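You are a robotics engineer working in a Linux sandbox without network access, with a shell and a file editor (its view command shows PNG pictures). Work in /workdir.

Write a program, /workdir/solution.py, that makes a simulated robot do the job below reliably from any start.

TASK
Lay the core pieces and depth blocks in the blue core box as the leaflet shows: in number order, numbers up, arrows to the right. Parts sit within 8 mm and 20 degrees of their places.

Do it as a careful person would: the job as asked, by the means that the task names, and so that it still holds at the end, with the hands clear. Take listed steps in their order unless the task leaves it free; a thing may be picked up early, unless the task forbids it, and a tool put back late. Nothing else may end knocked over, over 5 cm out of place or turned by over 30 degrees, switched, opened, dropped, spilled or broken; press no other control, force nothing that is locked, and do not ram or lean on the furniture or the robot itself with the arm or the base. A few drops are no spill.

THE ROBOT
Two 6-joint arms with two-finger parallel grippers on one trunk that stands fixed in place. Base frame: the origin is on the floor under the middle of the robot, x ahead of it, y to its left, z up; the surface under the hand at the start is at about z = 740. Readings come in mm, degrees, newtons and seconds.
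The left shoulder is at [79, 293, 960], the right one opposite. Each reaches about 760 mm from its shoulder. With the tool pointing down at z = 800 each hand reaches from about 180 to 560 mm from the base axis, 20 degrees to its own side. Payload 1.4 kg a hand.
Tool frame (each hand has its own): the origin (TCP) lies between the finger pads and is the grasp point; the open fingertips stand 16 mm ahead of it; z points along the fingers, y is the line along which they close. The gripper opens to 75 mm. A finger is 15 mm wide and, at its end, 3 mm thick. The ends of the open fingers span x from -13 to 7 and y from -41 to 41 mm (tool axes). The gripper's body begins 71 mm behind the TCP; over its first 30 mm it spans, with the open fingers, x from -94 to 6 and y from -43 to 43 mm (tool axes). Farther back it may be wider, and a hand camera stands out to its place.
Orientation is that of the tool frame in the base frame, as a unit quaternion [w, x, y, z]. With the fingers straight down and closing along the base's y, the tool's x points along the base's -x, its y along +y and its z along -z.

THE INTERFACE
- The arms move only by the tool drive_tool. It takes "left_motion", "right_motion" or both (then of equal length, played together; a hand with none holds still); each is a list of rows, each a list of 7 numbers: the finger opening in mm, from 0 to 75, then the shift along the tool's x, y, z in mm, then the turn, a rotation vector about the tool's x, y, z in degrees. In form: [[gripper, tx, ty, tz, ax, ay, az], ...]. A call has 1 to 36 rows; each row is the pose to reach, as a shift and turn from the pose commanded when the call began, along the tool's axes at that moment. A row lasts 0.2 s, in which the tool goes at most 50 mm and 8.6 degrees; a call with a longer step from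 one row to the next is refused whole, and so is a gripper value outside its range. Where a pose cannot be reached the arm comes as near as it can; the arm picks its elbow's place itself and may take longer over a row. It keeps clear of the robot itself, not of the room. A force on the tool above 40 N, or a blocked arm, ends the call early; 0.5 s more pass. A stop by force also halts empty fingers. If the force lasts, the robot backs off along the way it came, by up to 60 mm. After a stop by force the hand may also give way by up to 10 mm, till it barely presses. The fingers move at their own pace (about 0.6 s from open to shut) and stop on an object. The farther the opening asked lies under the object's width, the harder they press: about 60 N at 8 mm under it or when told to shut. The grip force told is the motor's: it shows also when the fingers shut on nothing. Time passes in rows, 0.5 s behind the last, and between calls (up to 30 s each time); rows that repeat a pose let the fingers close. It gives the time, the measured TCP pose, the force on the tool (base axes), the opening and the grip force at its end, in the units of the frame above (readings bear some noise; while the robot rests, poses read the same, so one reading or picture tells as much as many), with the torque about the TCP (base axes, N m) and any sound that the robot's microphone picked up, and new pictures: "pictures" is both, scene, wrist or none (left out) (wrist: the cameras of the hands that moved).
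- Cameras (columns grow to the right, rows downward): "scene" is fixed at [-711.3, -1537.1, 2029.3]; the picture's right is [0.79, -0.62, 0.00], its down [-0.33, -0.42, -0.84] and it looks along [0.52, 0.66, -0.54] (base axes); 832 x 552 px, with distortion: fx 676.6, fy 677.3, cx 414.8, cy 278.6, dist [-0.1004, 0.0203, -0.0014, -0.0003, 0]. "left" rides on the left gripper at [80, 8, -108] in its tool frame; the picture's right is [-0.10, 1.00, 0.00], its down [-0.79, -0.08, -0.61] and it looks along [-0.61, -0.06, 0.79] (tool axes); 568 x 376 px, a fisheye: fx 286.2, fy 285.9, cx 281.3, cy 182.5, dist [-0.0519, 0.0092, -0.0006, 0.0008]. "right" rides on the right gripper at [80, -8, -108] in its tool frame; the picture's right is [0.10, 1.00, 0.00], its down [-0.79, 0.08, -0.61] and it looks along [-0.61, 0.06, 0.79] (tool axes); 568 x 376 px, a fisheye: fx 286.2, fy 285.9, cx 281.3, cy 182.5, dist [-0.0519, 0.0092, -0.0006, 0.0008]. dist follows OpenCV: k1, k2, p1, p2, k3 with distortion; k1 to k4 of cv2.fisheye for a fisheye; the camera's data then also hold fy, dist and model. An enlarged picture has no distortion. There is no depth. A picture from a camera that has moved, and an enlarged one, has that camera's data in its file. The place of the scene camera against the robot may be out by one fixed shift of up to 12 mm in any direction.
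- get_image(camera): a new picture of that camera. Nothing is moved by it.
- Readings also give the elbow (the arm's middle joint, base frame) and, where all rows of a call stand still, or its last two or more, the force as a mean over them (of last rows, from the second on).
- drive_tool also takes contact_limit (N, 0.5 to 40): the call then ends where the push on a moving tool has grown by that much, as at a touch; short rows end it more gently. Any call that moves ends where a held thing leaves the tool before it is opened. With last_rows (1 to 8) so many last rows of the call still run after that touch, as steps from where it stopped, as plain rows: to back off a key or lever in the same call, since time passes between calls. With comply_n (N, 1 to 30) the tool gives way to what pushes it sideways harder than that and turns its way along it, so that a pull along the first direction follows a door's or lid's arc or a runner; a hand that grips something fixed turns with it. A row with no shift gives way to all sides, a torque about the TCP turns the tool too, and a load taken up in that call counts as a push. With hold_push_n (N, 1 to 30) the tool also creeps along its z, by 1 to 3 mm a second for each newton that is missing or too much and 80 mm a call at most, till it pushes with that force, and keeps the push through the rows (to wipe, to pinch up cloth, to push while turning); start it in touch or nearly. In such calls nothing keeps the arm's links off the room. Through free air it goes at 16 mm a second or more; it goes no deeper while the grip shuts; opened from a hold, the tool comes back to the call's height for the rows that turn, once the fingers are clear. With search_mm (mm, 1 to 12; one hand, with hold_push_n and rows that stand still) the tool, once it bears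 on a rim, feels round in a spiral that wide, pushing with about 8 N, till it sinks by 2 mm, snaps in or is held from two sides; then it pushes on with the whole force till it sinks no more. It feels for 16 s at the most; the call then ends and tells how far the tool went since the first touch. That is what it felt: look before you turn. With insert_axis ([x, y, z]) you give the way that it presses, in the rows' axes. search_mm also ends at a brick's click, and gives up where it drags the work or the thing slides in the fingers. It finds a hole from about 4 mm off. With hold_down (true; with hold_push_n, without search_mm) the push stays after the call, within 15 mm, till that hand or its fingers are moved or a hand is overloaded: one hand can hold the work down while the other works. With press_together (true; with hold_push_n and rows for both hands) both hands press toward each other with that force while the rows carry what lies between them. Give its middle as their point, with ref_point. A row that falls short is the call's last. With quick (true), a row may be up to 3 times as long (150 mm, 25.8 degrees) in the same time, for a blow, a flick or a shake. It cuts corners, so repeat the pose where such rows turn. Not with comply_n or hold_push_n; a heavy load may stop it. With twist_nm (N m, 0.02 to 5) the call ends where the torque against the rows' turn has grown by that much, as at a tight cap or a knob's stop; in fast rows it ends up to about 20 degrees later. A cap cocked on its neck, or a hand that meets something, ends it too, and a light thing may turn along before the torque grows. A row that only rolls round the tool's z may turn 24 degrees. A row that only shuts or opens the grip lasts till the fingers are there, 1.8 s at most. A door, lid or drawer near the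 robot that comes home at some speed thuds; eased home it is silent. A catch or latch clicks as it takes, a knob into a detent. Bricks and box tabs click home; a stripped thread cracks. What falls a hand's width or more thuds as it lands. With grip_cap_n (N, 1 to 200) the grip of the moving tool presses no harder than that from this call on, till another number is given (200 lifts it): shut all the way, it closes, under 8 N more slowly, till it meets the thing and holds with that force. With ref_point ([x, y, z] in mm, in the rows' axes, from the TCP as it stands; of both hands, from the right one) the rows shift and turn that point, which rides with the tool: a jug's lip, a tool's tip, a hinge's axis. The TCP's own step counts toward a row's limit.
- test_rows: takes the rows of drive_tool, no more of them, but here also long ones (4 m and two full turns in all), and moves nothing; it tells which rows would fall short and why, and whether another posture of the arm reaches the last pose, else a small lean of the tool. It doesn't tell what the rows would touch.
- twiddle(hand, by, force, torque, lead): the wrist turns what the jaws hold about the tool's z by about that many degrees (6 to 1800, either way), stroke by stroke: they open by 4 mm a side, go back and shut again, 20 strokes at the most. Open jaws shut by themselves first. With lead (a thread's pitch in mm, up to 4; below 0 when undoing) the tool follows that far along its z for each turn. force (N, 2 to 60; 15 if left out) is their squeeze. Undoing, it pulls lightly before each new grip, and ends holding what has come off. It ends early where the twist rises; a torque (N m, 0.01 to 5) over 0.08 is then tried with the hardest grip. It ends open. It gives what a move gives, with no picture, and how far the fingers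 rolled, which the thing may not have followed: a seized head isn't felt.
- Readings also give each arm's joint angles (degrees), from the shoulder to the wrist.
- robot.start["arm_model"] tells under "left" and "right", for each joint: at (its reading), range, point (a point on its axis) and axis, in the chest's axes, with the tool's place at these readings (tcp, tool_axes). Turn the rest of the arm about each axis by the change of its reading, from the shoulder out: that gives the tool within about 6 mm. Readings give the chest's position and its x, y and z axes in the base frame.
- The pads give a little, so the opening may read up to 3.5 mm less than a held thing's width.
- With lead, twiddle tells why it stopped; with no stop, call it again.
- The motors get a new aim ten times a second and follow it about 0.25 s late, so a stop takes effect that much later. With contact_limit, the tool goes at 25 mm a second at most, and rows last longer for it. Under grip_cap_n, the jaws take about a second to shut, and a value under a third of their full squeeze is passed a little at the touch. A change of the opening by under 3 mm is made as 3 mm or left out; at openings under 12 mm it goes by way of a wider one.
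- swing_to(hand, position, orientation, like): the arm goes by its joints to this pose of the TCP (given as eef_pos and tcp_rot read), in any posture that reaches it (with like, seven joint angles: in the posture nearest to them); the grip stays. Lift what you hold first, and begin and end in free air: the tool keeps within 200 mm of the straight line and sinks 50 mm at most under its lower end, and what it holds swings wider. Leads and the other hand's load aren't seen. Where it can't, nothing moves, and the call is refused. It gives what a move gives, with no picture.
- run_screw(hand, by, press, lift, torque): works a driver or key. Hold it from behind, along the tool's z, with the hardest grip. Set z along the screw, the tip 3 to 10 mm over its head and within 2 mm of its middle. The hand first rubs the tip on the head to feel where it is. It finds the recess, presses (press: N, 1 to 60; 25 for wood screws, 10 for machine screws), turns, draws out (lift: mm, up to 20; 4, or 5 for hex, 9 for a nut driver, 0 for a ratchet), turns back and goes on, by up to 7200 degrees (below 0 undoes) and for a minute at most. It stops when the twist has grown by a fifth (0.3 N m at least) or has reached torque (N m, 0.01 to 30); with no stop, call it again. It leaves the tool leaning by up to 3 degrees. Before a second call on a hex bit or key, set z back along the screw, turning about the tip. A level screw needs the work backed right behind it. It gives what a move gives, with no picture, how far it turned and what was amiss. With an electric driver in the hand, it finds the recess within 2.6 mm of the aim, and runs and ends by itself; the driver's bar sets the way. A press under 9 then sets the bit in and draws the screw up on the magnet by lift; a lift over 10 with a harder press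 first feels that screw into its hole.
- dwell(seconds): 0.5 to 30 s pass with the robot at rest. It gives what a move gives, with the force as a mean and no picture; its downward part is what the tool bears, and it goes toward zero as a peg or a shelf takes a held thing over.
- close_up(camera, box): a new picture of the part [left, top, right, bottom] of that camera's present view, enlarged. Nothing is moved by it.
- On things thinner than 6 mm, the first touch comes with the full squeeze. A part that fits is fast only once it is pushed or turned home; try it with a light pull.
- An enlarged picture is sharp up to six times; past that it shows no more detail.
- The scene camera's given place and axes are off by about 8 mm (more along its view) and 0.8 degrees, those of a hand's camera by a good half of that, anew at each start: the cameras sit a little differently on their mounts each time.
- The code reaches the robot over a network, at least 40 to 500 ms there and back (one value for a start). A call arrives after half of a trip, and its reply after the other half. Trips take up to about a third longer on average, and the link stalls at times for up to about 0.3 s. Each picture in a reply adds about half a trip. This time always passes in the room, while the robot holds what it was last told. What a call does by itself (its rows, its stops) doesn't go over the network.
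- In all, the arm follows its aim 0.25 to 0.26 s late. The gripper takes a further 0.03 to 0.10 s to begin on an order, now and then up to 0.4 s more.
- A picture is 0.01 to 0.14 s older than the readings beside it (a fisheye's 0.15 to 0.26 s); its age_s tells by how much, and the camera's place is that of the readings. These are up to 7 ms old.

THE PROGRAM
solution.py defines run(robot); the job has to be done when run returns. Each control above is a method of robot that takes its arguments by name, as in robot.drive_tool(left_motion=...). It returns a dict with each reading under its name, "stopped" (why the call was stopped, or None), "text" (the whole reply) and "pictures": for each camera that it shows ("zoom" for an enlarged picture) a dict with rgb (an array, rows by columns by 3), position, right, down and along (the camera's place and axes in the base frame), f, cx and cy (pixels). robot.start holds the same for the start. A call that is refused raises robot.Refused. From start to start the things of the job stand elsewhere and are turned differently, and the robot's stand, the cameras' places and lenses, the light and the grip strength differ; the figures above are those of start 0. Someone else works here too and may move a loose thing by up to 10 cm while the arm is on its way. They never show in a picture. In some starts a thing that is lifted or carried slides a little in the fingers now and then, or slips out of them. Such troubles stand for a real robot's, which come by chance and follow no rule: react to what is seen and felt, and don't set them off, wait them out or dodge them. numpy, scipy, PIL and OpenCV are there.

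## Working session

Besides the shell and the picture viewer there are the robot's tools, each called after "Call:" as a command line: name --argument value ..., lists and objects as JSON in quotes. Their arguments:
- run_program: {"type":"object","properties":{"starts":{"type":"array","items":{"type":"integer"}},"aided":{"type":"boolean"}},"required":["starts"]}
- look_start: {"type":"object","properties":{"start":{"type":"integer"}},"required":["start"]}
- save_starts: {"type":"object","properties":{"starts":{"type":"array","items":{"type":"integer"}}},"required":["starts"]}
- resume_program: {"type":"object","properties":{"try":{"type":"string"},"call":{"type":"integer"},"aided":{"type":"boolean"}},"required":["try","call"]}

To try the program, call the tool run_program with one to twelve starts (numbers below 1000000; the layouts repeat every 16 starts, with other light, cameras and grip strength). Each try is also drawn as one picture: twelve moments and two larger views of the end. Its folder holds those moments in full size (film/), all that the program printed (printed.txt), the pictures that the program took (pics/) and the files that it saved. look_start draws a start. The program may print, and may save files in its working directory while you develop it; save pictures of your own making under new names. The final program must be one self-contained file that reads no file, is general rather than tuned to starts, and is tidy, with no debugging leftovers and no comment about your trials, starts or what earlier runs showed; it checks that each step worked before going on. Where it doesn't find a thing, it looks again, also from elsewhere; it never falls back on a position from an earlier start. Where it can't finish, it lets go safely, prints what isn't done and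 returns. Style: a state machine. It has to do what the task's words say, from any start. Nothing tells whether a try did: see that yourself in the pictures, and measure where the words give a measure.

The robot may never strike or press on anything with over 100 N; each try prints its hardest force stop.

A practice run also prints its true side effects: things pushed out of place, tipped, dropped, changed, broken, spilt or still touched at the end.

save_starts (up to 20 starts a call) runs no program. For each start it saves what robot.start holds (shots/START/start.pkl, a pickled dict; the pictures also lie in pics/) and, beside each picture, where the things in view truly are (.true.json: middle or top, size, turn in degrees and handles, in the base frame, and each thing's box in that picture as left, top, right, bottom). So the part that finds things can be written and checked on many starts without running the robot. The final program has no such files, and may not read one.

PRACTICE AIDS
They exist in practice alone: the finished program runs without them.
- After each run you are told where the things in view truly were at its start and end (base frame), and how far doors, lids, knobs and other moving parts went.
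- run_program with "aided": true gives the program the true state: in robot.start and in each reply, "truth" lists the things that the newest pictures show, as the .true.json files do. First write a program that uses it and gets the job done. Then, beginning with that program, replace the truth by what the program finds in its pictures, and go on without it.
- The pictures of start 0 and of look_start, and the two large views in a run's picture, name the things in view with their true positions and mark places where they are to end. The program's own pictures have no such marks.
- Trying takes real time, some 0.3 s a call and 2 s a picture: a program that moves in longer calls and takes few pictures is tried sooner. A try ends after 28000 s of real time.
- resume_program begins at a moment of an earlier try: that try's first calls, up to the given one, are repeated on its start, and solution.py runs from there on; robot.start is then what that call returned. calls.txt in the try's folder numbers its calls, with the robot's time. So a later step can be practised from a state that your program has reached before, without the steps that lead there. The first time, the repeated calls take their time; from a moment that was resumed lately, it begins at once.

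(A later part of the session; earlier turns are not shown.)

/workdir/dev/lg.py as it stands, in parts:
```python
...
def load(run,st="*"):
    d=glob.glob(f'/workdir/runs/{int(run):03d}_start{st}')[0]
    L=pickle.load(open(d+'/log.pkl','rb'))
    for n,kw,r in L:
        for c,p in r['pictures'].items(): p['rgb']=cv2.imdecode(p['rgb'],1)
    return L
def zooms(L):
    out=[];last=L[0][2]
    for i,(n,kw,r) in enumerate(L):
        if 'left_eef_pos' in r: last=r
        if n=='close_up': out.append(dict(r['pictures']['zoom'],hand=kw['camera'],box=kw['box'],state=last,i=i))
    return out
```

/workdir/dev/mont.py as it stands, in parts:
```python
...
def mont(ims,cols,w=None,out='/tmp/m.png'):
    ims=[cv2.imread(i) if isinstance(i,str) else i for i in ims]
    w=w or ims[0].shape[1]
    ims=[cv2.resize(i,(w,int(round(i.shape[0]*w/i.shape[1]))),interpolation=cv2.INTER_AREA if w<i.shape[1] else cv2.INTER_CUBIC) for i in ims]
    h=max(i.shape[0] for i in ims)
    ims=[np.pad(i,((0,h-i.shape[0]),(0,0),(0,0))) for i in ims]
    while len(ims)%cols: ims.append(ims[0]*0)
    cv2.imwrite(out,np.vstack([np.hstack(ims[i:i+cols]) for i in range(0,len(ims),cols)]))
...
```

```bash
cd /workdir; cat dev/vis0.py; cat dev/lg.py; cat dev/mont.py
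```

```text
from kin import *
from scipy.ndimage import gaussian_filter1d
def apply(T,P): return P@T[:3,:3].T+T[:3,3]
def unit(v): return v/np.linalg.norm(v,axis=-1,keepdims=True)
class Bar:
    """convex section (y,z) counter-clockwise, extruded along x between two upright, slanted planes"""
    def __init__(s,section,x0,x1,s0=0,s1=0,step=5,n=None):
        S=np.array(section,float); k=len(S)
        A=np.c_[x0+s0*S[:,0],S]; B=np.c_[x1+s1*S[:,0],S]
        d=np.roll(S,-1,0)-S
        N=np.vstack([unit(np.c_[np.zeros(k),d[:,1],-d[:,0]]),unit(np.array([[-1,s0,0],[1,-s1,0]],float))])
        s.normal=N; s.offset=(N*np.vstack([A,A[0],B[0]])).sum(1); s.corners=np.vstack([A,B])
        E=[]
        for i in range(k):
            j=(i+1)%k
            E+=[(A[i],B[i],(i-1)%k,i),(A[i],A[j],i,k),(B[i],B[j],i,k+1)]
        P=[];D=[];F=[];s.n=n or [max(1,round(np.linalg.norm(b-a)/step)) for a,b,_,_ in E]
        for (a,b,f,g),m in zip(E,s.n):
            P.append(a+(b-a)*((np.arange(m)+.5)/m)[:,None]); D+=[unit(b-a)]*m; F+=[(f,g)]*m
        s.P=np.vstack(P); s.D=np.array(D); s.F=np.array(F)
        s.crease=(N[s.F[:,0]]*N[s.F[:,1]]).sum(1)<0.9
    def edges(s,eye):
        front=(s.normal@eye>s.offset)[s.F]
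        return (front[:,0]!=front[:,1])|(front[:,0]&s.crease)
    def hides(s,eye,P,grow):
        num=s.offset+grow-s.normal@eye; den=(P-eye)@s.normal.T
        t=num/np.where(abs(den)<1e-9,1e-9,den)
        enter=np.where(den<0,t,0).max(1); leave=np.where(den<0,1,t).min(1)
        return enter<np.minimum(leave,1)
def rect(y0,y1,z0,z1): return [(y0,z0),(y1,z0),(y1,z1),(y0,z1)]
def rib(y,top,foot,z0,z1): return [(y-foot,z0),(y+foot,z0),(y+top,z1),(y-top,z1)]
def halfrib(y,sg,top,foot,z0,z1):
    return [(y,z0),(y+foot,z0),(y+top,z1),(y,z1)] if sg>0 else [(y-foot,z0),(y,z0),(y,z1),(y-top,z1)]
def circle(r,a0=0,a1=360,n=48):
    a=np.radians(np.arange(a0,a1,360/n)); return np.c_[r*np.cos(a),r*np.sin(a)]
G0=dict(L=179.5,Li=167.5,yf=-111,yfi=-99,yb=111,ybi=105,he=30,hf=24,hb=60,hr=18,zf=4,top=8,foot=21,yr=3,
        tL=125,tW=139,trim=2.5,th=20,thr=18,ttop=8,tfoot=21,tzf=4,r=21,bw=21,bh=23,bl=12)
def box_bars(g):
    L,Li=g['L'],g['Li']; a=(g['top'],g['foot'],g['zf'],g['hr'])
    return [(rect(g['yf'],g['yfi'],0,g['hf']),-L,L),(rect(g['ybi'],g['yb'],0,g['hb']),-L,L),
      (rect(g['yfi'],g['ybi'],0,g['he']),-L,-Li),(rect(g['yfi'],g['ybi'],0,g['he']),Li,L),
      (rib(g['yr']-34,*a),-Li,Li),(rib(g['yr']+34,*a),-Li,Li),(halfrib(g['yr']-102,1,*a),-Li,Li),(halfrib(g['yr']+102,-1,*a),-Li,Li)]
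def tray_bars(g,k='trayR'):
    L,W,t,h=g['tL'],g['tW'],g['trim'],g['th']; a=(g['ttop'],g['tfoot'],g['tzf'],g['thr']);Li=L-t
    return [(rect(-W,t-W,0,h),-L,L),(rect(W-t,W,0,h),-L,L),(rect(t-W,W-t,0,h),-L,-Li),(rect(t-W,W-t,0,h),Li,L)]+[(rib(y,*a),-Li,Li) for y in (-68,0,68)]+[(halfrib(-136,1,*a),-Li,Li),(halfrib(136,-1,*a),-Li,Li)]
# name: (rock, row, x0, x1, s0, s1)
PL={'green':('green',0,-165.5,-141.5,0,0),'1':('sandstone',0,-139.5,-77.3,0,.404),'2':('sandstone',0,-75.3,12.6,.404,-.268),'3':('sandstone',0,14.6,85.2,-.268,.344),'4':('mudstone',0,87.2,165.5,.344,0),
'5':('mudstone',1,-165.5,-82,0,-.424),'6':('mudstone',1,-80,-21.5,-.424,0),'yellow':('yellow',1,-19.5,4.5,0,0),'7':('limestone',1,6.5,99,0,.306),'8':('limestone',1,101,165.5,.306,0),
'9':('limestone',2,-165.5,-93,0,-.344),'10':('shale',2,-91,-30.5,-.344,0),'orange':('orange',2,-28.5,-4.5,0,0),'11':('shale',2,-2.5,83,0,.445),'12':('shale',2,85,139.5,.445,0),'pink':('pink',2,141.5,165.5,0,0)}
SIZE={'1':71,'2':103,'3':84,'4':87,'5':93,'6':67,'7':99,'8':72,'9':81,'10':68,'11':96,'12':64}
for k,v in PL.items():
    if k.isdigit(): G0['l'+k]=v[3]-v[2];G0['a'+k]=v[4];G0['b'+k]=v[5]
def part_bars(k,g):
    if k.isdigit(): return [(circle(g['r']),-g['l'+k]/2,g['l'+k]/2,g['a'+k],g['b'+k])]
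    return [(np.vstack([circle(g['bw'],180,361,24),[(g['bw'],g['bh']),(-g['bw'],g['bh'])]]),-g['bl'],g['bl'])]
class Body:
    def __init__(s,name,bars,T,step=5):
        s.name=name;s.T=T;s.bars=[Bar(*b,step=step) for b in bars]
    def hides(s,eye,P,grow):
        I=inv(s.T);e=apply(I,eye);Q=apply(I,P)
        return np.any([b.hides(e,Q,grow) for b in s.bars],0)
class View:
    def __init__(s,z):
        s.z=z;s.f=z['f'];s.c=np.array([z['cx'],z['cy']]);s.rgb=z['rgb'];s.read=campose(z);s.read[:3,:3]=Rot.from_matrix(s.read[:3,:3]).as_matrix();s.T=s.read.copy()
        s.im=np.log(cv2.GaussianBlur(s.rgb.astype(np.float32),(0,0),.7)+25)
        s.mask=np.ones(s.rgb.shape[:2],np.uint8);s.mask[[0,1,-2,-1]]=0;s.mask[:,[0,1,-2,-1]]=0
    def proj(s,P,T=None):
        Q=apply(inv(s.T if T is None else T),P); return s.f*Q[...,:2]/np.maximum(Q[...,2:],1)+s.c
    def at(s,uv,im=None):
        uv=uv.astype(np.float32); return cv2.remap(s.im if im is None else im,uv[...,0],uv[...,1],cv2.INTER_LINEAR,borderMode=cv2.BORDER_REPLICATE)
    def samples(s,b,others):
        eye=s.T[:3,3];e=apply(inv(b.T),eye)
        idx=np.where(np.concatenate([x.edges(e) for x in b.bars]))[0]
        P=apply(b.T,np.vstack([x.P for x in b.bars])[idx]);D=np.vstack([x.D for x in b.bars])[idx]@b.T[:3,:3].T
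        uv=s.proj(P);u=np.clip(uv.round().astype(int),0,np.array(s.mask.shape[::-1])-1)
        ok=s.mask[u[:,1],u[:,0]]>0; idx,P,D=idx[ok],P[ok],D[ok]
        Pn=P+unit(eye-P)*1.0
        ok=~b.hides(eye,Pn,-.1)
        for o in others:
            if o is not b: ok&=~o.hides(eye,Pn,1.5 if len(o.bars)==1 else 0)
        return idx[ok],P[ok],D[ok]
    def search(s,P,D,R):
        uv=s.proj(P);t=unit(s.proj(P+D*.5)-uv);n=np.c_[t[:,1],-t[:,0]]
        o=np.arange(-R-1,R+1.01,.5)
        pr=sum(s.at(uv[:,None]+o[:,None]*n[:,None]+k*t[:,None]) for k in (-1.5,0,1.5))/3
        g=np.linalg.norm(pr[:,2:]-pr[:,:-2],axis=2);o=o[1:-1]
        pk=(g[:,1:-1]>=g[:,:-2])&(g[:,1:-1]>g[:,2:])
        w=np.where(pk,np.minimum(g[:,1:-1],.12)+.1*g[:,1:-1],0)*np.exp(-.5*(o[1:-1]/R*1.5)**2)
        k=w.argmax(1)+1;i=np.arange(len(P))
        a,b,c=g[i,k-1],g[i,k],g[i,k+1]
        off=o[k]+.25*(a-c)/np.minimum(a-2*b+c,-1e-6)
        return uv+off[:,None]*n,n,np.where(pk.any(1),b,0)
    def align(s,bodies,others,Rs,prior=(20,5)):
        T0=s.T.copy()
        for R in Rs:
            S=[s.samples(b,others) for b in bodies];P=np.vstack([x[1] for x in S]);D=np.vstack([x[2] for x in S])
            m,n,g=s.search(P,D,R);ok=g>.025;P,m,n=P[ok],m[ok],n[ok]
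            for it in range(6):
                Q=apply(inv(s.T),P);r=((m-s.proj(P))*n).sum(1)
                a=np.c_[n*s.f/Q[:,2:],-(n*Q[:,:2]).sum(1)*s.f/Q[:,2]**2];Jm=-np.c_[a,np.cross(Q,a)]
                w=1/(1+(r/max(.4,R/4))**2)**2
                E=inv(T0)@s.T;e=np.r_[E[:3,3],rotvec(E)];W=np.diag(np.repeat([1/prior[0],1/np.radians(prior[1])],3)**2)*R**2
                d=np.linalg.solve(Jm.T@(Jm*w[:,None])+W,Jm.T@(w*r)-W@e)
                s.T=s.T@pose(rot(d[3:]),d[:3])
        return (abs(r)<1).sum()/len(ok),np.median(abs(r)),len(ok)
    def draw(s,bodies,k=2):
        im=cv2.resize(s.rgb[...,::-1],None,fx=k,fy=k,interpolation=cv2.INTER_CUBIC)
        for b in bodies:
            _,P,D=s.samples(b,bodies)
            for u in (s.proj(P)+.5)*k-.5: cv2.circle(im,tuple((u*8).round().astype(int).tolist()),8,(255,0,255),-1,cv2.LINE_AA,3)
        return im
def truth_world(start,g=G0):
    T={}
    for c in ['scene','left','right']:
        for t in json.load(open(f'/workdir/shots/{start}/pics/000_{c}.true.json'))['things']: T[(t['name'].split()[0],t['size'][0])]=t
    W={}
    for k,v in PL.items():
        t=T.get((v[0],SIZE.get(k,24)))
        if t is None: t=dict(centre=np.array(T[('limestone',72)]['centre'])+[-68,-4,1],yaw=-90)
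        M=pose(rz(t['yaw']),[t['centre'][0],t['centre'][1],765])@pose(None,[(abs(v[4])-abs(v[5]))*21/2,0,0])
        W[k]=Body(k,part_bars(k,g),M,3)
    t=T[('core',359)];W['box']=Body('box',box_bars(g),pose(rz(t['yaw']),t['centre'][:2]+[740]))
    o=np.array(T[('shale',64)]['centre'])-[542,222,765]
    W['trayL']=Body('trayL',tray_bars(g,'trayL'),pose(rz(-90),o+[440,275,740]));W['trayR']=Body('trayR',tray_bars(g),pose(rz(-90),o+[440,-395,740]))
    return W
import pickle,cv2,numpy as np,glob
def load(run,st="*"):
    d=glob.glob(f'/workdir/runs/{int(run):03d}_start{st}')[0]
    L=pickle.load(open(d+'/log.pkl','rb'))
    for n,kw,r in L:
        for c,p in r['pictures'].items(): p['rgb']=cv2.imdecode(p['rgb'],1)
    return L
def zooms(L):
    out=[];last=L[0][2]
    for i,(n,kw,r) in enumerate(L):
        if 'left_eef_pos' in r: last=r
        if n=='close_up': out.append(dict(r['pictures']['zoom'],hand=kw['camera'],box=kw['box'],state=last,i=i))
    return out
import sys,cv2,numpy as np
def mont(ims,cols,w=None,out='/tmp/m.png'):
    ims=[cv2.imread(i) if isinstance(i,str) else i for i in ims]
    w=w or ims[0].shape[1]
    ims=[cv2.resize(i,(w,int(round(i.shape[0]*w/i.shape[1]))),interpolation=cv2.INTER_AREA if w<i.shape[1] else cv2.INTER_CUBIC) for i in ims]
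    h=max(i.shape[0] for i in ims)
    ims=[np.pad(i,((0,h-i.shape[0]),(0,0),(0,0))) for i in ims]
    while len(ims)%cols: ims.append(ims[0]*0)
    cv2.imwrite(out,np.vstack([np.hstack(ims[i:i+cols]) for i in range(0,len(ims),cols)]))
if __name__=='__main__':
    mont(sys.argv[3:],int(sys.argv[1]),int(sys.argv[2]))
```

```bash
cd /workdir; cat dev/e1.py; cat dev/c2.py; cat dev/c4.py; cat dev/c5.py; cat dev/f1.py
```

```text
def run(robot):
    robot=Rec(robot)
    L=Arm(robot,'left');R=Arm(robot,'right')
    b=[t for t in robot.start['truth'] if t['name']=='core box'][0]['centre']
    bx,by=b[:2]
    L.go(tp(260,480,980));R.go(tp(260,-480,980))
    rng=np.random.default_rng(int(bx))
    for A in (L,R):
        s=1 if A is L else -1
        A.go(tp(380,by+s*520,900,90*s,0))
        for g in (75,58,42,20,0):
            A.run([A.cmd]*3,g=g); robot.close_up(camera=A.h,box=[150,110,420,330])
        A.g=75
        n=0
        while n<20:
            y=by+s*rng.uniform(-60,420); yaw=rng.choice([90,-90])
            T=tp(bx+rng.uniform(-110,70),y,rng.choice([830,850,880,930]),yaw,s*rng.choice([0,0,10,-15]),rng.choice([0,0,-10]))
            if A.solve(T) is None: continue
            n+=1
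            A.go(T); robot.close_up(camera=A.h,box=WIDE)
        T=tp(bx-40,by+s*110,850,-90*s)
        for d in ([25,0,0],[-25,0,0],[0,25,0],[0,-25,0],[0,0,25],[0,0,-25]):
            A.go(pose(None,d)@T); A.line(T); robot.close_up(camera=A.h,box=WIDE)
        for d in (15,-15):
            A.go(T@pose(rz(d))); A.line(T); robot.close_up(camera=A.h,box=WIDE)
        A.go(tp(260,480*s,980))
    robot.save()
from vis0 import *; from lg import *; from mont import mont
from scipy.optimize import minimize, least_squares
import sys
FING=np.array([(x,y,z) for x,y,z in [(5,0,17),(5,3,17),(-8,0,17),(-8,3,17),(-62,0,-55),(-62,25,-55),(10,25,-55),(10,0,-55),(10,26,-66),(-94,26,-66),(-94,0,-66)]],float)
PALM=np.array([(x,y,z) for x in(-94,12) for y in (-66,66) for z in (-60,-85)],float)
def nomX(h):
    s=1 if h=='left' else -1
    a=unit(np.array([-.609,-.06*s,.791]));r=np.array([-.097*s,.995,0]);d=unit(np.cross(a,r));return pose(np.array([np.cross(d,a),d,a]).T,[80,7.8*s,-107.5])
def mkview(z,grow=5):
    v=View(z);X=nomX(z['hand']);g=z['state'][z['hand']+'_finger_gap']/2
    for P in ((FING+[0,g,0]),(FING+[0,g,0])*[1,-1,1],PALM):
        H=cv2.convexHull(np.clip(v.proj(P,X),-3000,3000).astype(np.int32));cv2.fillConvexPoly(v.mask,H,0);cv2.polylines(v.mask,[H],True,0,int(2*grow*v.f/140))
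    return v
COL={'sandstone':(215,170,95),'mudstone':(160,75,55),'green':(70,170,85),'yellow':(250,205,50),'orange':(245,130,40),'pink':(245,150,170),'box':(55,95,150)}
def fitview(v,W,wide=True):
    B=list(W.values());k=v.f/255;best=None;T0=v.T.copy();rng=np.random.default_rng(0)
    for t in range(8 if wide else 1):
        v.T=T0@pose(rot(rng.normal(size=3)*np.radians(1.5)*(t>0)),rng.normal(size=3)*2*(t>0))
        try: q=v.align(B,B,[int(r*k)+1 for r in ((8,6,4,3,2) if wide else (3,2,2))],prior=(8,3))
        except Exception as e: continue
        if best is None or q[0]>best[0][0]: best=(q,v.T.copy())
    if best is None: v.T=T0;return (0,0,0)
    v.T=best[1];return best[0]
class Err:
    def __init__(s,k,h): s.k=k;s.h=h;s.x=np.zeros(12)
    def q(s,v):
        if not hasattr(v,'q'): v.q=s.k.ik(v.read@inv(nomX(s.h)),np.array(v.z['state'][s.h+'_joint angles'])[J])
        return v.q
    def pred(s,v,x=None):
        x=s.x if x is None else x
        return s.k.fk(s.q(v)+x[:6])@nomX(s.h)@pose(rot(np.radians(x[9:12])),x[6:9])
    def res(s,v,x=None):
        E=inv(s.pred(v,x))@v.T;return np.r_[E[:3,3]/3,np.degrees(rotvec(E))]
    def fit(s,V):
        s.x=least_squares(lambda x:np.concatenate([s.res(v,x) for v in V]+[x*.1]),s.x,loss='cauchy',f_scale=.5).x
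if __name__=='__main__':
  for st in (0,3,14):
    W=truth_world(st);L=load(7,st);Z=[z for z in zooms(L) if z['box'][0]!=150]
    if st==0: Z+=zooms(load(6))
    V=[mkview(z) for z in Z]
    for h in ('left','right'):
        e=Err(Kin(L[0][2],h),h);Vh=[v for v in V if v.z['hand']==h]
        for v in Vh[:10]: v.qual=fitview(v,W)
        g=sorted(Vh[:10],key=lambda v:-v.qual[0])[:5];e.fit(g)
        for v in Vh: v.T=e.pred(v);v.qual=fitview(v,W,False)
        e.fit(Vh)
        for v in Vh: v.T=e.pred(v);v.qual=fitview(v,W,False)
        print(st,h,e.x.round(1),np.round([v.qual[0] for v in Vh],2),np.std([e.res(v) for v in Vh],0).round(2),flush=True)
    pickle.dump([v.T for v in V],open(f'T7_{st}.pkl','wb'))
from c3 import *
def feat(rgb):
    l=np.log(cv2.GaussianBlur(rgb.astype(np.float32),(0,0),1.2)+8);return np.stack([l[...,0]-l[...,1],l[...,2]-l[...,1],l.mean(-1)],-1)
def table(F):
    F=F[::4,::4].reshape(-1,3);F=F[F[:,2]>4.2];c=np.array([-.16,-.15,5])
    for r in (.1,.08,.05,.05,.04):
        k=np.linalg.norm(F[:,:2]-c[:2],axis=1)<r
        if k.sum()>50: c=np.median(F[k],0)
    return c
def prep(v):
    F=feat(v.rgb);v.F=F-table(F)
    d=lambda c,s:np.exp(-.5*((v.F[...,:2]-c)**2).sum(-1)/s**2).astype(np.float32)
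    v.blue=np.clip((v.F[...,1]-v.F[...,0]-.3)/.2,0,1).astype(np.float32)
    v.green=np.clip(1.5*d([0,0],.07),0,1);v.tray=np.clip(1-v.blue-v.green,0,1)
def coarse(v,W,Rs=(50,40,25,15,8)):
    T0=v.T.copy();B=list(W.values())
    for R in Rs:
        R=int(R*v.f/255);Ps=[];Ms=[];Ns=[]
        for name,mp in (('box',v.blue),('trayL',v.tray),('trayR',v.tray)):
            b=W[name];_,P,D=v.samples(b,B);eye=v.T[:3,3]
            if len(P)<5: continue
            side=unit(np.cross(D,P-eye))
            fl=Body('f',[(rect(-100,100,0,3),-170,170) if name=='box' else (rect(-136,136,0,3),-117,117)],b.T)
            h=[b.hides(eye,eye+(P+s*side-eye)*3,0)|fl.hides(eye,eye+(P+s*side-eye)*3,0) for s in (-.5,.5)]
            k=h[0]!=h[1];P,D,side=P[k],D[k],(side*np.where(h[0],1,-1)[:,None])[k]
            if len(P)<5: continue
            uv=v.proj(P);t=unit(v.proj(P+D*.5)-uv);n=np.c_[t[:,1],-t[:,0]];n*=np.sign(((v.proj(P+side)-uv)*n).sum(1))[:,None]
            w=8;o=np.arange(-R-w,R+w+1.);q=uv[:,None]+o[:,None]*n[:,None]
            pr=v.at(q,mp);ok=v.at(q,v.mask)>0
            c=np.cumsum(pr,1);r=(2*c[:,w:-w]-c[:,:-2*w]-c[:,2*w:])/w
            cm=np.cumsum(~ok,1);r[(cm[:,2*w:]-cm[:,:-2*w])>0]=0
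            kk=(r*np.exp(-.5*(o[w:-w]/R)**2)).argmax(1);g=r[np.arange(len(P)),kk]>.5
            Ps.append(P[g]);Ms.append((uv+(o[w:-w][kk]+.5)[:,None]*n)[g]);Ns.append(n[g])
        if not Ps: return
        P,m,n=np.vstack(Ps),np.vstack(Ms),np.vstack(Ns)
        for it in range(5):
            Q=apply(inv(v.T),P);r=((m-v.proj(P))*n).sum(1)
            a=np.c_[n*v.f/Q[:,2:],-(n*Q[:,:2]).sum(1)*v.f/Q[:,2]**2];Jm=-np.c_[a,np.cross(Q,a)]
            w=1/(1+(r/(R/2))**2)**2
            E=inv(T0)@v.T;e=np.r_[E[:3,3],rotvec(E)];Wm=np.diag(np.repeat([1/6,1/np.radians(2)],3)**2)*R**2*.3
            d=np.linalg.solve(Jm.T@(Jm*w[:,None])+Wm,Jm.T@(w*r)-Wm@e)
            v.T=v.T@pose(rot(d[3:]),d[:3])
if __name__=='__main__':
  g=pickle.load(open('g2_0.pkl','rb'))[0]
  g.update(tL=125)
  g={k:x for k,x in g.items() if k[0]!='d'};G0.update(g);pickle.dump(g,open('g1b.pkl','wb'))
  for st in (0,3,14):
    W0=truth_world(st,g);L=load(7,st);Z=[z for z in zooms(L) if z['box'][0]!=150]
    if st==0: Z+=zooms(load(6))
    V=[mkview(z) for z in Z]
    for h in ('left','right'):
        e=Err(Kin(L[0][2],h),h);Vh=[v for v in V if v.z['hand']==h]
        for v in Vh: prep(v);coarse(v,W0);v.qual=fitview(v,W0,False)
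        print(np.round([v.qual[0] for v in Vh],1))
        e.fit([v for v in Vh if v.qual[0]>.5])
        for v in Vh:
            if v.qual[0]<.65:
                T,q=v.T,v.qual;v.T=e.pred(v);coarse(v,W0,(12,8));v.qual=fitview(v,W0,False)
                if v.qual[0]<q[0]: v.T,v.qual=T,q
        print(st,h,e.x.round(1),np.round([v.qual[0] for v in Vh],1),np.median([abs(e.res(v)) for v in Vh],0).round(2),flush=True)
    gg=dict(g);keys,sig=keys_for(W0)
    for R in (3,2,2,2): q=ba([v for v in V if v.qual[0]>.5],gg,W0,keys,sig,R)
    print(q,{k:round(float(x),2) for k,x in gg.items() if k[0]!='d' or 'box' in k or 'tray' in k},flush=True)
    W=build(gg,W0)
    for v in V: v.qual=fitview(v,W,False)
    pickle.dump((gg,[v.T for v in V],[v.qual for v in V]),open(f'g3_{st}.pkl','wb'))
from c2 import *
np.set_printoptions(suppress=True,linewidth=170)
TIP={(0,'left'):(.75,.68,18.75,.48),(0,'right'):(8.98,2.15,12.14,.53),(3,'left'):(5.75,-1.91,19.1,-.13),(3,'right'):(3.54,-1.2,16.77,-.15),(14,'left'):(5.34,2.38,16.57,0),(14,'right'):(.88,.94,16.11,-.59)}
D={}
for st in (0,3,14):
    L=load(7,st);ZA=zooms(L);Z=[z for z in ZA if z['box'][0]!=150]
    if st==0: Z+=zooms(load(6))
    g,Ts,Q=pickle.load(open(f'g3_{st}.pkl','rb'))
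    for h in ('left','right'):
        k=Kin(L[0][2],h);z0=[z for z in ZA if z['hand']==h][0]
        X=inv(read_pose(z0['state'],h))@campose(z0);t=TIP[st,h]
        p=rz(t[3])@apply(inv(X),np.array(t[:3]));X=nomX(h)@pose(rz(-t[3]));X[:3,3]=np.array([4.2,0,16.5])-X[:3,:3]@p
        rows=[]
        for z,T,q in zip(Z,Ts,Q):
            if z['hand']!=h or q[0]<.7: continue
            Rd=campose(z);Rd[:3,:3]=Rot.from_matrix(Rd[:3,:3]).as_matrix();Rd=Rd@inv(nomX(h))
            qr=np.array(z['state'][h+'_joint angles'])[J];q0=k.ik(Rd,qr);q1=k.ik(T@inv(X),qr)
            if q0 is None or q1 is None: continue
            rows.append((q0,q1-q0,T@inv(X),Rd,q0-qr,z['i'],q[0]))
        D[st,h]=(k,rows)
pickle.dump(D,open('D.pkl','wb'))
for key in ((0,'left'),(14,'left')):
    print(key)
    for q0,d,T,Rd,e,i,qq in D[key][1][:28]: print(i,q0.round(0),d.round(1),(T[:3,3]-Rd[:3,3]).round(1),np.degrees(rotvec(T@inv(Rd))).round(1),round(qq,2))
    print(np.std([r[4] for r in D[key][1]],0).round(2),np.mean([r[4] for r in D[key][1]],0).round(2))
from vis0 import *; from lg import *
from scipy.optimize import least_squares
out={}
for st in (0,3,14):
    Z=[z for z in zooms(load(7,st)) if z['box'][0]==150]
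    for h in ('left','right'):
        zs=[z for z in Z if z['hand']==h]
        X=inv(read_pose(zs[0]['state'],h))@campose(zs[0])
        obs=[]
        for z in zs[:4]:
            g=cv2.resize(z['rgb'].astype(np.float32).mean(2),None,fx=4,fy=4,interpolation=cv2.INTER_CUBIC)
            m=(g<(np.median(g[300:500,900:1300])+30)/2).astype(np.uint8);m[:400]=0;m[1000:]=0
            n,lab,stt,_=cv2.connectedComponentsWithStats(m)
            ii=sorted(range(1,n),key=lambda i:-stt[i,4])[:2];tips=[]
            for i in ii:
                ys,xs=np.where(lab==i);k=ys<ys.min()+16
                tips.append([(xs[k].mean()+.5)/4-.5,(ys.min())/4-.5])
            tips.sort();gap=z['state'][h+'_finger_gap']
            obs+=[(tips[0],-1,gap),(tips[1],1,gap)]
        z=zs[0]
        def res(p):
            r=[]
            for t,s,gap in obs:
                P=np.array([p[0],p[1]+s*(gap/2+p[3]),p[2]]);Q=rz(p[4])@apply(inv(X),P)
                r+=list(z['f']*Q[:2]/Q[2]+[z['cx'],z['cy']]-t)
            return r
        s=least_squares(res,[7,0,16,1,0],loss='soft_l1',f_scale=.3)
        print(st,h,X[:3,3].round(1),X[:3,2].round(3),X[:3,0].round(3),'tip',s.x.round(2),np.abs(s.fun).max().round(2),np.round(obs[0][0],1),np.round(obs[1][0],1))
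```

View /workdir/start0/pics/000_scene.png

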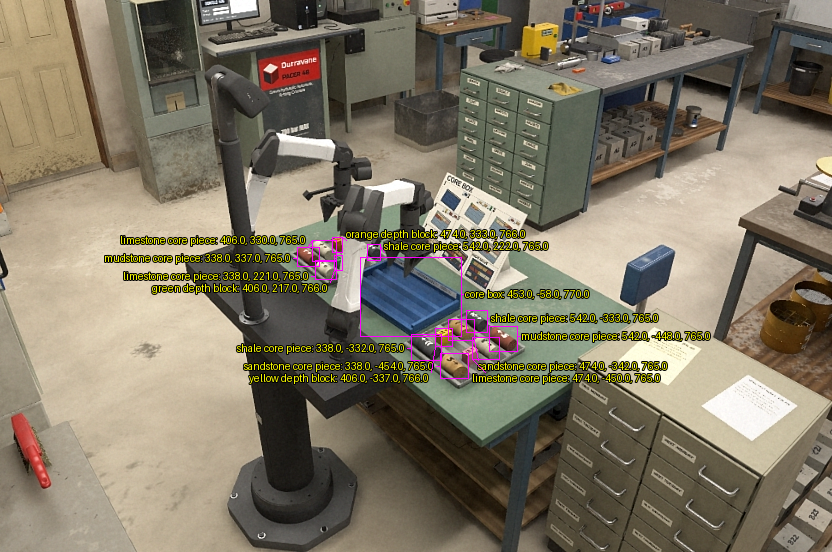

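```bash
cd /workdir/dev; python -c "
from lg import *; from mont import mont
Z=zooms(load(6))
print(len(Z),[ (z['hand'][0],z['box'][0]) for z in Z])
mont([z['rgb'][...,::-1] for z in Z[:12]],4,400)
"; cat c3.py; python c5.py; python -c "
import pickle
print({k:round(float(v),2) for k,v in pickle.load(open('/workdir/dev/g3_0.pkl','rb'))[0].items() if k[0]!='d'})"
```

```text
35 [('l', 84), ('l', 140), ('l', 84), ('l', 140), ('l', 84), ('l', 140), ('l', 84), ('l', 140), ('l', 84), ('l', 140), ('l', 200), ('l', 200), ('l', 200), ('l', 200), ('l', 200), ('l', 200), ('l', 200), ('r', 84), ('r', 140), ('r', 84), ('r', 140), ('r', 84), ('r', 140), ('r', 84), ('r', 140), ('r', 84), ('r', 140), ('r', 200), ('r', 200), ('r', 200), ('r', 200), ('r', 200), ('r', 200), ('r', 200), ('r', 200)]
from c2 import *
import os
def build(g,W0,ns=None):
    W={}
    for k,b in W0.items():
        bars=box_bars(g) if k=='box' else tray_bars(g,k) if k[:4]=='tray' else part_bars(k,g)
        o=Body.__new__(Body);o.name=k;o.bars=[Bar(*x,n=y.n) for x,y in zip(bars,b.bars)]
        o.T=b.T@pose(rz(g.get('dw'+k,0)),[g.get('dx'+k,0),g.get('dy'+k,0),0]);W[k]=o
    return W
def pts(W): return {k:apply(b.T,np.vstack([x.P for x in b.bars])) for k,b in W.items()}
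def ba(V,g,W0,keys,sig,R):
    W=build(g,W0);B=list(W.values());P0=pts(W);dP={}
    for j,k in enumerate(keys):
        P1=pts(build({**g,k:g.get(k,0)+1e-3},W0));dP[j]={n:(P1[n]-P0[n])/1e-3 for n in P0 if abs(P1[n]-P0[n]).max()>0}
    n=len(keys);data=[]
    for v in V:
        S=[(b.name,)+v.samples(b,B) for b in B];P=np.vstack([x[2] for x in S]);D=np.vstack([x[3] for x in S])
        m,nn,gr=v.search(P,D,int(R*v.f/255)+1);Q=apply(inv(v.T),P);r=((m-v.proj(P))*nn).sum(1)
        a=np.c_[nn*v.f/Q[:,2:],-(nn*Q[:,:2]).sum(1)*v.f/Q[:,2]**2];Jc=-np.c_[a,np.cross(Q,a)];aw=a@v.T[:3,:3].T
        Jg=np.zeros((len(P),n));o=0
        for name,idx,_,_ in S:
            for j in range(n):
                if name in dP[j]: Jg[o:o+len(idx),j]=(dP[j][name][idx]*aw[o:o+len(idx)]).sum(1)
            o+=len(idx)
        ok=gr>.025;data.append((r[ok],Jc[ok],Jg[ok]))
    dg=np.zeros(n);dc=[np.zeros(6) for v in V];cur=np.array([g.get(k,0)-G0.get(k,0) for k in keys])
    for it in range(8):
        H=np.diag(1/sig**2);b=-cur/sig**2;tmp=[]
        for (r,Jc,Jg),d in zip(data,dc):
            e=r-Jc@d-Jg@dg;w=1/(1+(e/max(.5,R/3))**2)**2
            A=inv(Jc.T@(Jc*w[:,None])+np.diag([.1]*3+[3e3]*3));C=Jc.T@(Jg*w[:,None]);bc=Jc.T@(w*r)
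            H+=Jg.T@(Jg*w[:,None])-C.T@A@C;b+=Jg.T@(w*r)-C.T@A@bc;tmp.append((A,C,bc))
        dg=np.linalg.solve(H,b);dc=[A@(bc-C@dg) for A,C,bc in tmp]
    for v,d in zip(V,dc): v.T=v.T@pose(rot(d[3:]),d[:3])
    for k,d in zip(keys,dg): g[k]=g.get(k,0)+d
    return np.mean([np.mean(abs(r)<1) for r,_,_ in data])
def keys_for(W0,geom=True):
    keys=[];sig=[]
    if geom:
        for k in G0:
            keys.append(k);sig.append(.002 if k in('L','yf','yb','hb') else .02 if k[0] in 'ab' and k[1:].isdigit() else 3)
    for k in W0:
        keys+=['dx'+k,'dy'+k,'dw'+k];sig+=[(.1 if k!="pink" else 3) if k in PL else 3,.03 if k in PL else 3,.03 if k!='box' else 3]
    return keys,np.array(sig)
if __name__=='__main__':
    st=0;W0=truth_world(st);L=load(7,st);Z=[z for z in zooms(L) if z['box'][0]!=150]+zooms(load(6))
    V=[mkview(z) for z in Z];g=dict(G0)
    for v,T in zip(V,pickle.load(open('T7_0.pkl','rb'))): v.T=T;v.qual=fitview(v,W0,False)
    good=[v for v in V if v.qual[0]>.42];keys,sig=keys_for(W0)
    for R in (4,4,3,3,2,2,2): print(ba(good,g,W0,keys,sig,R),flush=True)
    print({k:round(float(x),2) for k,x in g.items() if k[0]!='d' or 'box' in k or 'tray' in k})
    pickle.dump((g,[v.T for v in V]),open('g1.pkl','wb'))
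    B=list(build(g,W0).values())
    mont([V[i].draw(B) for i in (0,6,21,29)],2,850)
(0, 'left')
15 [ 44.  44.  74.  45.  87. -44.] [-0.8  1.4 -2.   3.6  0.7  0.2] [ 0.7 11.4 -3.6] [2.5 1.7 1.1] 0.9
17 [ 10.  37.  86.  57.  90. -80.] [-0.7  2.  -3.3  3.8  0.4  0.5] [-0.9  6.4  1.1] [0.8 2.3 1.2] 0.9
19 [ 12.  21. 116.  44.  90. -78.] [-1.   1.5 -2.4  3.2  0.5  0.2] [-0.7  7.1  1.5] [0.9 2.2 1.2] 0.92
21 [ 18.  29. 103.  48.  90. -72.] [-1.   1.4 -2.5  3.3  0.5  0.2] [0.1 8.2 1.9] [1.1 2.  1.2] 0.93
23 [ 11.  40.  85.  53.  75. 101.] [ 0.   1.3 -2.6  3.2  0.8  1.1] [ 0.   1.8 -0.3] [1.1 2.  1. ] 0.94
25 [ 23.  34.  71.  74.  90. -66.] [-0.9  2.  -3.2  3.7  0.6  0.3] [-0.   8.9  1.4] [1.5 2.  1.3] 0.94
27 [ -2.  24. 111.  35. 100.  86.] [ 0.4  1.4 -2.   2.7  0.2  1.3] [-0.6 -2.  -1.6] [-0.1  1.8  1. ] 0.9
29 [-3. 37. 71. 73. 75. 87.] [ 0.2  1.7 -3.   3.1  0.4  1.3] [ 0.1 -0.5  0.4] [0.4 2.1 1. ] 0.91
31 [ -2.  22. 113.  45. 100.  88.] [ 0.2  1.4 -2.1  2.7  0.2  1.4] [ 0.2 -0.6  0.3] [0.2 1.7 1.2] 0.93
35 [ 44.  63.  40.  76. 104. -47.] [-0.8  2.3 -4.2  4.3  0.8  0.3] [ 1.4 10.6  1.2] [2.2 1.1 1.1] 0.9
37 [-10.  26.  84.  70.  90.  80.] [ 0.3  1.7 -2.6  2.8  0.2  1.4] [ 0.2 -1.6  0.5] [-0.1  2.   1.1] 0.89
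39 [ 18.  35.  95.  41.  93. -71.] [-1.   1.4 -2.5  3.5  0.3  0.3] [-1.3  8.7 -0.2] [1.  2.2 1.3] 0.94
41 [ 24.  50.  72.  52.  77. 115.] [-1.1  0.9 -1.8  3.3  1.   0.2] [ 1.5 12.8 -2.1] [1.8 1.8 1.4] 0.92
45 [  4.  32.  86.  62.  90. -86.] [-0.3  2.1 -3.4  3.6  0.4  0.7] [-0.9  3.2  1.2] [0.6 2.3 1. ] 0.88
47 [ 31.  63.  38.  79.  90. -60.] [-0.8  3.4 -6.5  5.5  0.6  0.3] [-0.3  9.5  1. ] [1.7 1.8 1. ] 0.92
49 [ 27.  28.  81.  65.  77. -62.] [-0.9  1.6 -2.3  3.6  0.6 -0. ] [-1.3  9.8 -0.4] [1.8 2.3 1. ] 0.9
51 [ 14.  39.  75.  66.  90. -76.] [-0.7  2.1 -3.7  3.9  0.5  0.5] [-0.5  6.9  1.7] [1.  2.2 1.2] 0.91
53 [  5.  15. 123.  30.  76. -82.] [-0.7  1.7 -2.4  3.4  0.3  0.3] [-2.1  5.  -1.6] [0.5 2.8 1. ] 0.87
56 [ 40.  47.  69.  65.  90. -50.] [-1.2  1.3 -2.2  3.4  0.7  0.1] [ 1.9 12.4  1.3] [2.2 1.5 1.2] 0.92
59 [ 40.  46.  69.  64.  90. -50.] [-0.9  1.3 -2.3  3.4  0.7  0.1] [ 1.2 10.5  1.5] [2.1 1.4 1. ] 0.91
62 [ 40.  46.  69.  64.  90. -50.] [-1.1  1.4 -2.3  3.3  0.7  0. ] [ 2.2 11.7  1.3] [2.1 1.4 1.1] 0.91
65 [ 40.  47.  69.  65.  90. -50.] [-1.   1.3 -2.2  3.4  0.7  0.1] [ 1.2 11.4  1. ] [2.2 1.5 1.1] 0.91
68 [ 40.  46.  69.  65.  90. -50.] [-0.9  1.3 -2.2  3.4  0.8  0.1] [ 1.  11.   1.5] [2.2 1.4 1. ] 0.91
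71 [ 40.  47.  69.  64.  90. -50.] [-1.   1.4 -2.2  3.3  0.7  0. ] [ 1.5 11.3  0.7] [2.1 1.5 1.1] 0.91
74 [ 40.  46.  69.  64.  90. -50.] [-0.9  1.3 -2.3  3.3  0.8  0.1] [ 1.3 10.5  1.4] [2.1 1.4 1. ] 0.91
77 [ 39.  47.  69.  65.  90. -50.] [-1.2  1.4 -2.3  3.4  0.7  0.1] [ 2.2 12.5  1.1] [2.2 1.5 1.3] 0.92
2 [-10.  27.  83.  74.  66.  79.] [ 0.1  1.7 -2.7  2.9  0.2  1.2] [ 1.4 -0.1  1.5] [-0.1  2.4  1. ] 0.92
3 [-10.  27.  83.  74.  66.  79.] [ 0.2  1.6 -2.7  2.8  0.2  1.3] [ 1.5 -0.3  1.4] [-0.1  2.3  1. ] 0.92
[0.05 0.06 0.06 0.05 0.03 0.05] [ 0.   -0.   -0.03 -0.01  0.01 -0.  ]
(14, 'left')
15 [-17.  19.  95.  57.  87.  73.] [ 0.   3.4 -4.2  4.9 -2.4  1. ] [ 0.6 -7.5 -1.2] [-3.7  3.3  0.7] 0.92
17 [ 30.  42.  71.  58.  95. -60.] [-2.7  3.6 -5.8  6.9 -2.7 -1.6] [ 0.9 16.2 -4.4] [0.1 5.4 0.8] 0.95
19 [ 21.  31.  89.  51.  94. 110.] [-1.5  3.3 -4.7  5.5 -2.2 -0.8] [-0.5  5.7 -4.5] [-0.5  4.6  0.4] 0.92
22 [ -12.    4.  124.   52.   90. -102.] [-0.5  4.4 -4.4  4.6 -2.6  0.3] [ 1.2 -4.7 -4. ] [-3.5  3.9  0.9] 0.88
24 [ 42.  19. 112.  49.  90. -48.] [-3.8  2.4 -2.9  5.1 -2.3 -2.9] [ 3.1 16.  -0.1] [1. 5. 1.] 0.91
26 [-19.  35.  93.  57.  76.  70.] [ 0.1  3.2 -5.2  5.5 -2.7  1.1] [ 5.2 -6.8  5.6] [-3.7  2.8  1.2] 0.91
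30 [ 16.  39.  82.  59.  90. -74.] [-2.3  3.8 -6.2  6.6 -2.5 -0.9] [-0.2  9.5 -1.4] [-1.4  4.7  1.5] 0.92
32 [  1.   9. 134.  37. 100. -89.] [-1.5  4.1 -4.6  5.  -2.6 -0.7] [ 0.4 -0.4 -4.1] [-2.7  4.6  1. ] 0.91
34 [ 52.  57.  50.  73.  90. -38.] [ -2.1   8.  -14.6  11.2  -2.2  -1.2] [ 7.5  8.3 -0.9] [2.2 4.6 0.9] 0.94
36 [ 18.  33.  72.  78. 100. 109.] [-1.4  3.8 -5.7  5.5 -2.1 -0.7] [ 0.   4.  -0.6] [-1.   4.3  0.9] 0.89
38 [ 22.  27. 102.  51.  90. -68.] [-2.7  3.4 -4.9  6.2 -2.4 -1.6] [-0.  10.7 -1.1] [-0.7  5.2  1.2] 0.93
40 [ 36.  41.  71.  67.  90. -55.] [-2.8  3.5 -5.7  6.7 -2.3 -1.8] [ 2.6 15.4 -0.4] [0.6 5.1 1. ] 0.91
42 [ 20.  15. 119.  37.  93. -70.] [-2.6  3.5 -4.3  5.4 -2.8 -1.8] [-0.4  8.2 -5. ] [-0.9  5.3  0.5] 0.93
44 [ 33.  16. 117.  47.  90. -57.] [-3.6  3.  -3.6  5.1 -2.3 -2.7] [ 2.2 13.2 -0.8] [0.2 5.1 1. ] 0.92
46 [  9.  12. 114.  56. 100.  99.] [-1.1  3.4 -3.7  4.  -2.4 -0.6] [-0.3 -1.4 -0.9] [-1.8  4.1  0.7] 0.9
48 [ 17.  43.  78.  61. 100. 107.] [-1.6  3.6 -6.1  6.1 -2.2 -0.6] [ 1.   5.8 -0.2] [-1.1  4.2  1.2] 0.88
50 [ 16.  37.  81.  65. 100. -74.] [-1.9  4.1 -6.5  6.7 -2.4 -1. ] [-0.   7.4 -1.8] [-1.2  4.9  1.2] 0.91
52 [ -8.  28. 101.  52.  90.  82.] [-0.3  3.3 -4.7  5.3 -2.6  0.2] [ 0.8 -5.6  1.5] [-3.1  3.5  0.6] 0.9
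54 [ -5.  20.  92.  68.  90. -95.] [-1.2  4.3 -5.6  5.8 -2.5 -0.2] [-0.8  0.4 -3.1] [-3.   4.2  1.2] 0.9
57 [ 38.  34.  91.  56.  90. -52.] [-3.3  3.  -4.3  6.  -2.4 -2.2] [ 3.4 16.4 -0.8] [0.7 5.2 1.2] 0.91
60 [ 38.  34.  91.  55.  90. -52.] [-3.   2.8 -4.2  5.9 -2.4 -2.2] [ 2.9 14.7 -0.3] [0.7 5.  0.9] 0.89
63 [ 38.  34.  91.  55.  90. -52.] [-3.3  2.8 -4.2  5.9 -2.3 -2.2] [ 3.9 16.5 -0.3] [0.7 5.  1.2] 0.89
66 [ 38.  34.  91.  56.  90. -52.] [-3.   2.9 -4.2  6.  -2.4 -2.1] [ 2.4 14.9 -0.5] [0.8 5.2 0.9] 0.89
69 [ 38.  34.  91.  56.  90. -52.] [-3.1  2.8 -4.3  6.  -2.3 -2.1] [ 2.9 15.2 -0. ] [0.7 5.1 1. ] 0.89
72 [ 38.  34.  90.  56.  90. -52.] [-3.1  2.9 -4.1  5.8 -2.4 -2.2] [ 3.2 15.4 -1.1] [0.7 5.1 1. ] 0.89
75 [ 38.  34.  91.  55.  90. -52.] [-3.   2.8 -4.2  5.9 -2.3 -2.2] [ 2.9 14.9 -0.2] [0.8 5.  0.8] 0.89
78 [ 38.  34.  91.  56.  90. -52.] [-3.2  2.9 -4.3  6.  -2.3 -2.1] [ 3.5 16.6 -0.3] [0.8 5.1 1.2] 0.9
[0.05 0.04 0.05 0.06 0.03 0.04] [-0.01 -0.07  0.12 -0.04  0.02 -0.04]
{'L': 179.5, 'Li': 168.18, 'yf': -111.0, 'yfi': -97.67, 'yb': 111.0, 'ybi': 106.02, 'he': 34.95, 'hf': 23.46, 'hb': 60.0, 'hr': 22.45, 'zf': 8.25, 'top': 8.16, 'foot': 21.91, 'yr': 3.69, 'tL': 124.81, 'tW': 138.72, 'trim': 2.74, 'th': 17.62, 'thr': 18.04, 'ttop': 8.13, 'tfoot': 22.0, 'tzf': 4.02, 'r': 21.0, 'bw': 21.12, 'bh': 23.1, 'bl': 12.1, 'l1': 61.15, 'a1': -0.0, 'b1': 0.44, 'l2': 85.58, 'a2': 0.44, 'b2': -0.21, 'l3': 69.2, 'a3': -0.29, 'b3': 0.37, 'l4': 77.91, 'a4': 0.37, 'b4': -0.0, 'l5': 81.97, 'a5': -0.06, 'b5': -0.44, 'l6': 57.07, 'a6': -0.44, 'b6': 0.0, 'l7': 91.37, 'a7': -0.01, 'b7': 0.33, 'l8': 64.26, 'a8': 0.32, 'b8': 0.01, 'l9': 72.3, 'a9': -0.01, 'b9': -0.37, 'l10': 59.13, 'a10': -0.37, 'b10': -0.0, 'l11': 85.01, 'a11': 0.0, 'b11': 0.49, 'l12': 52.93, 'a12': 0.49, 'b12': 0.01}
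```

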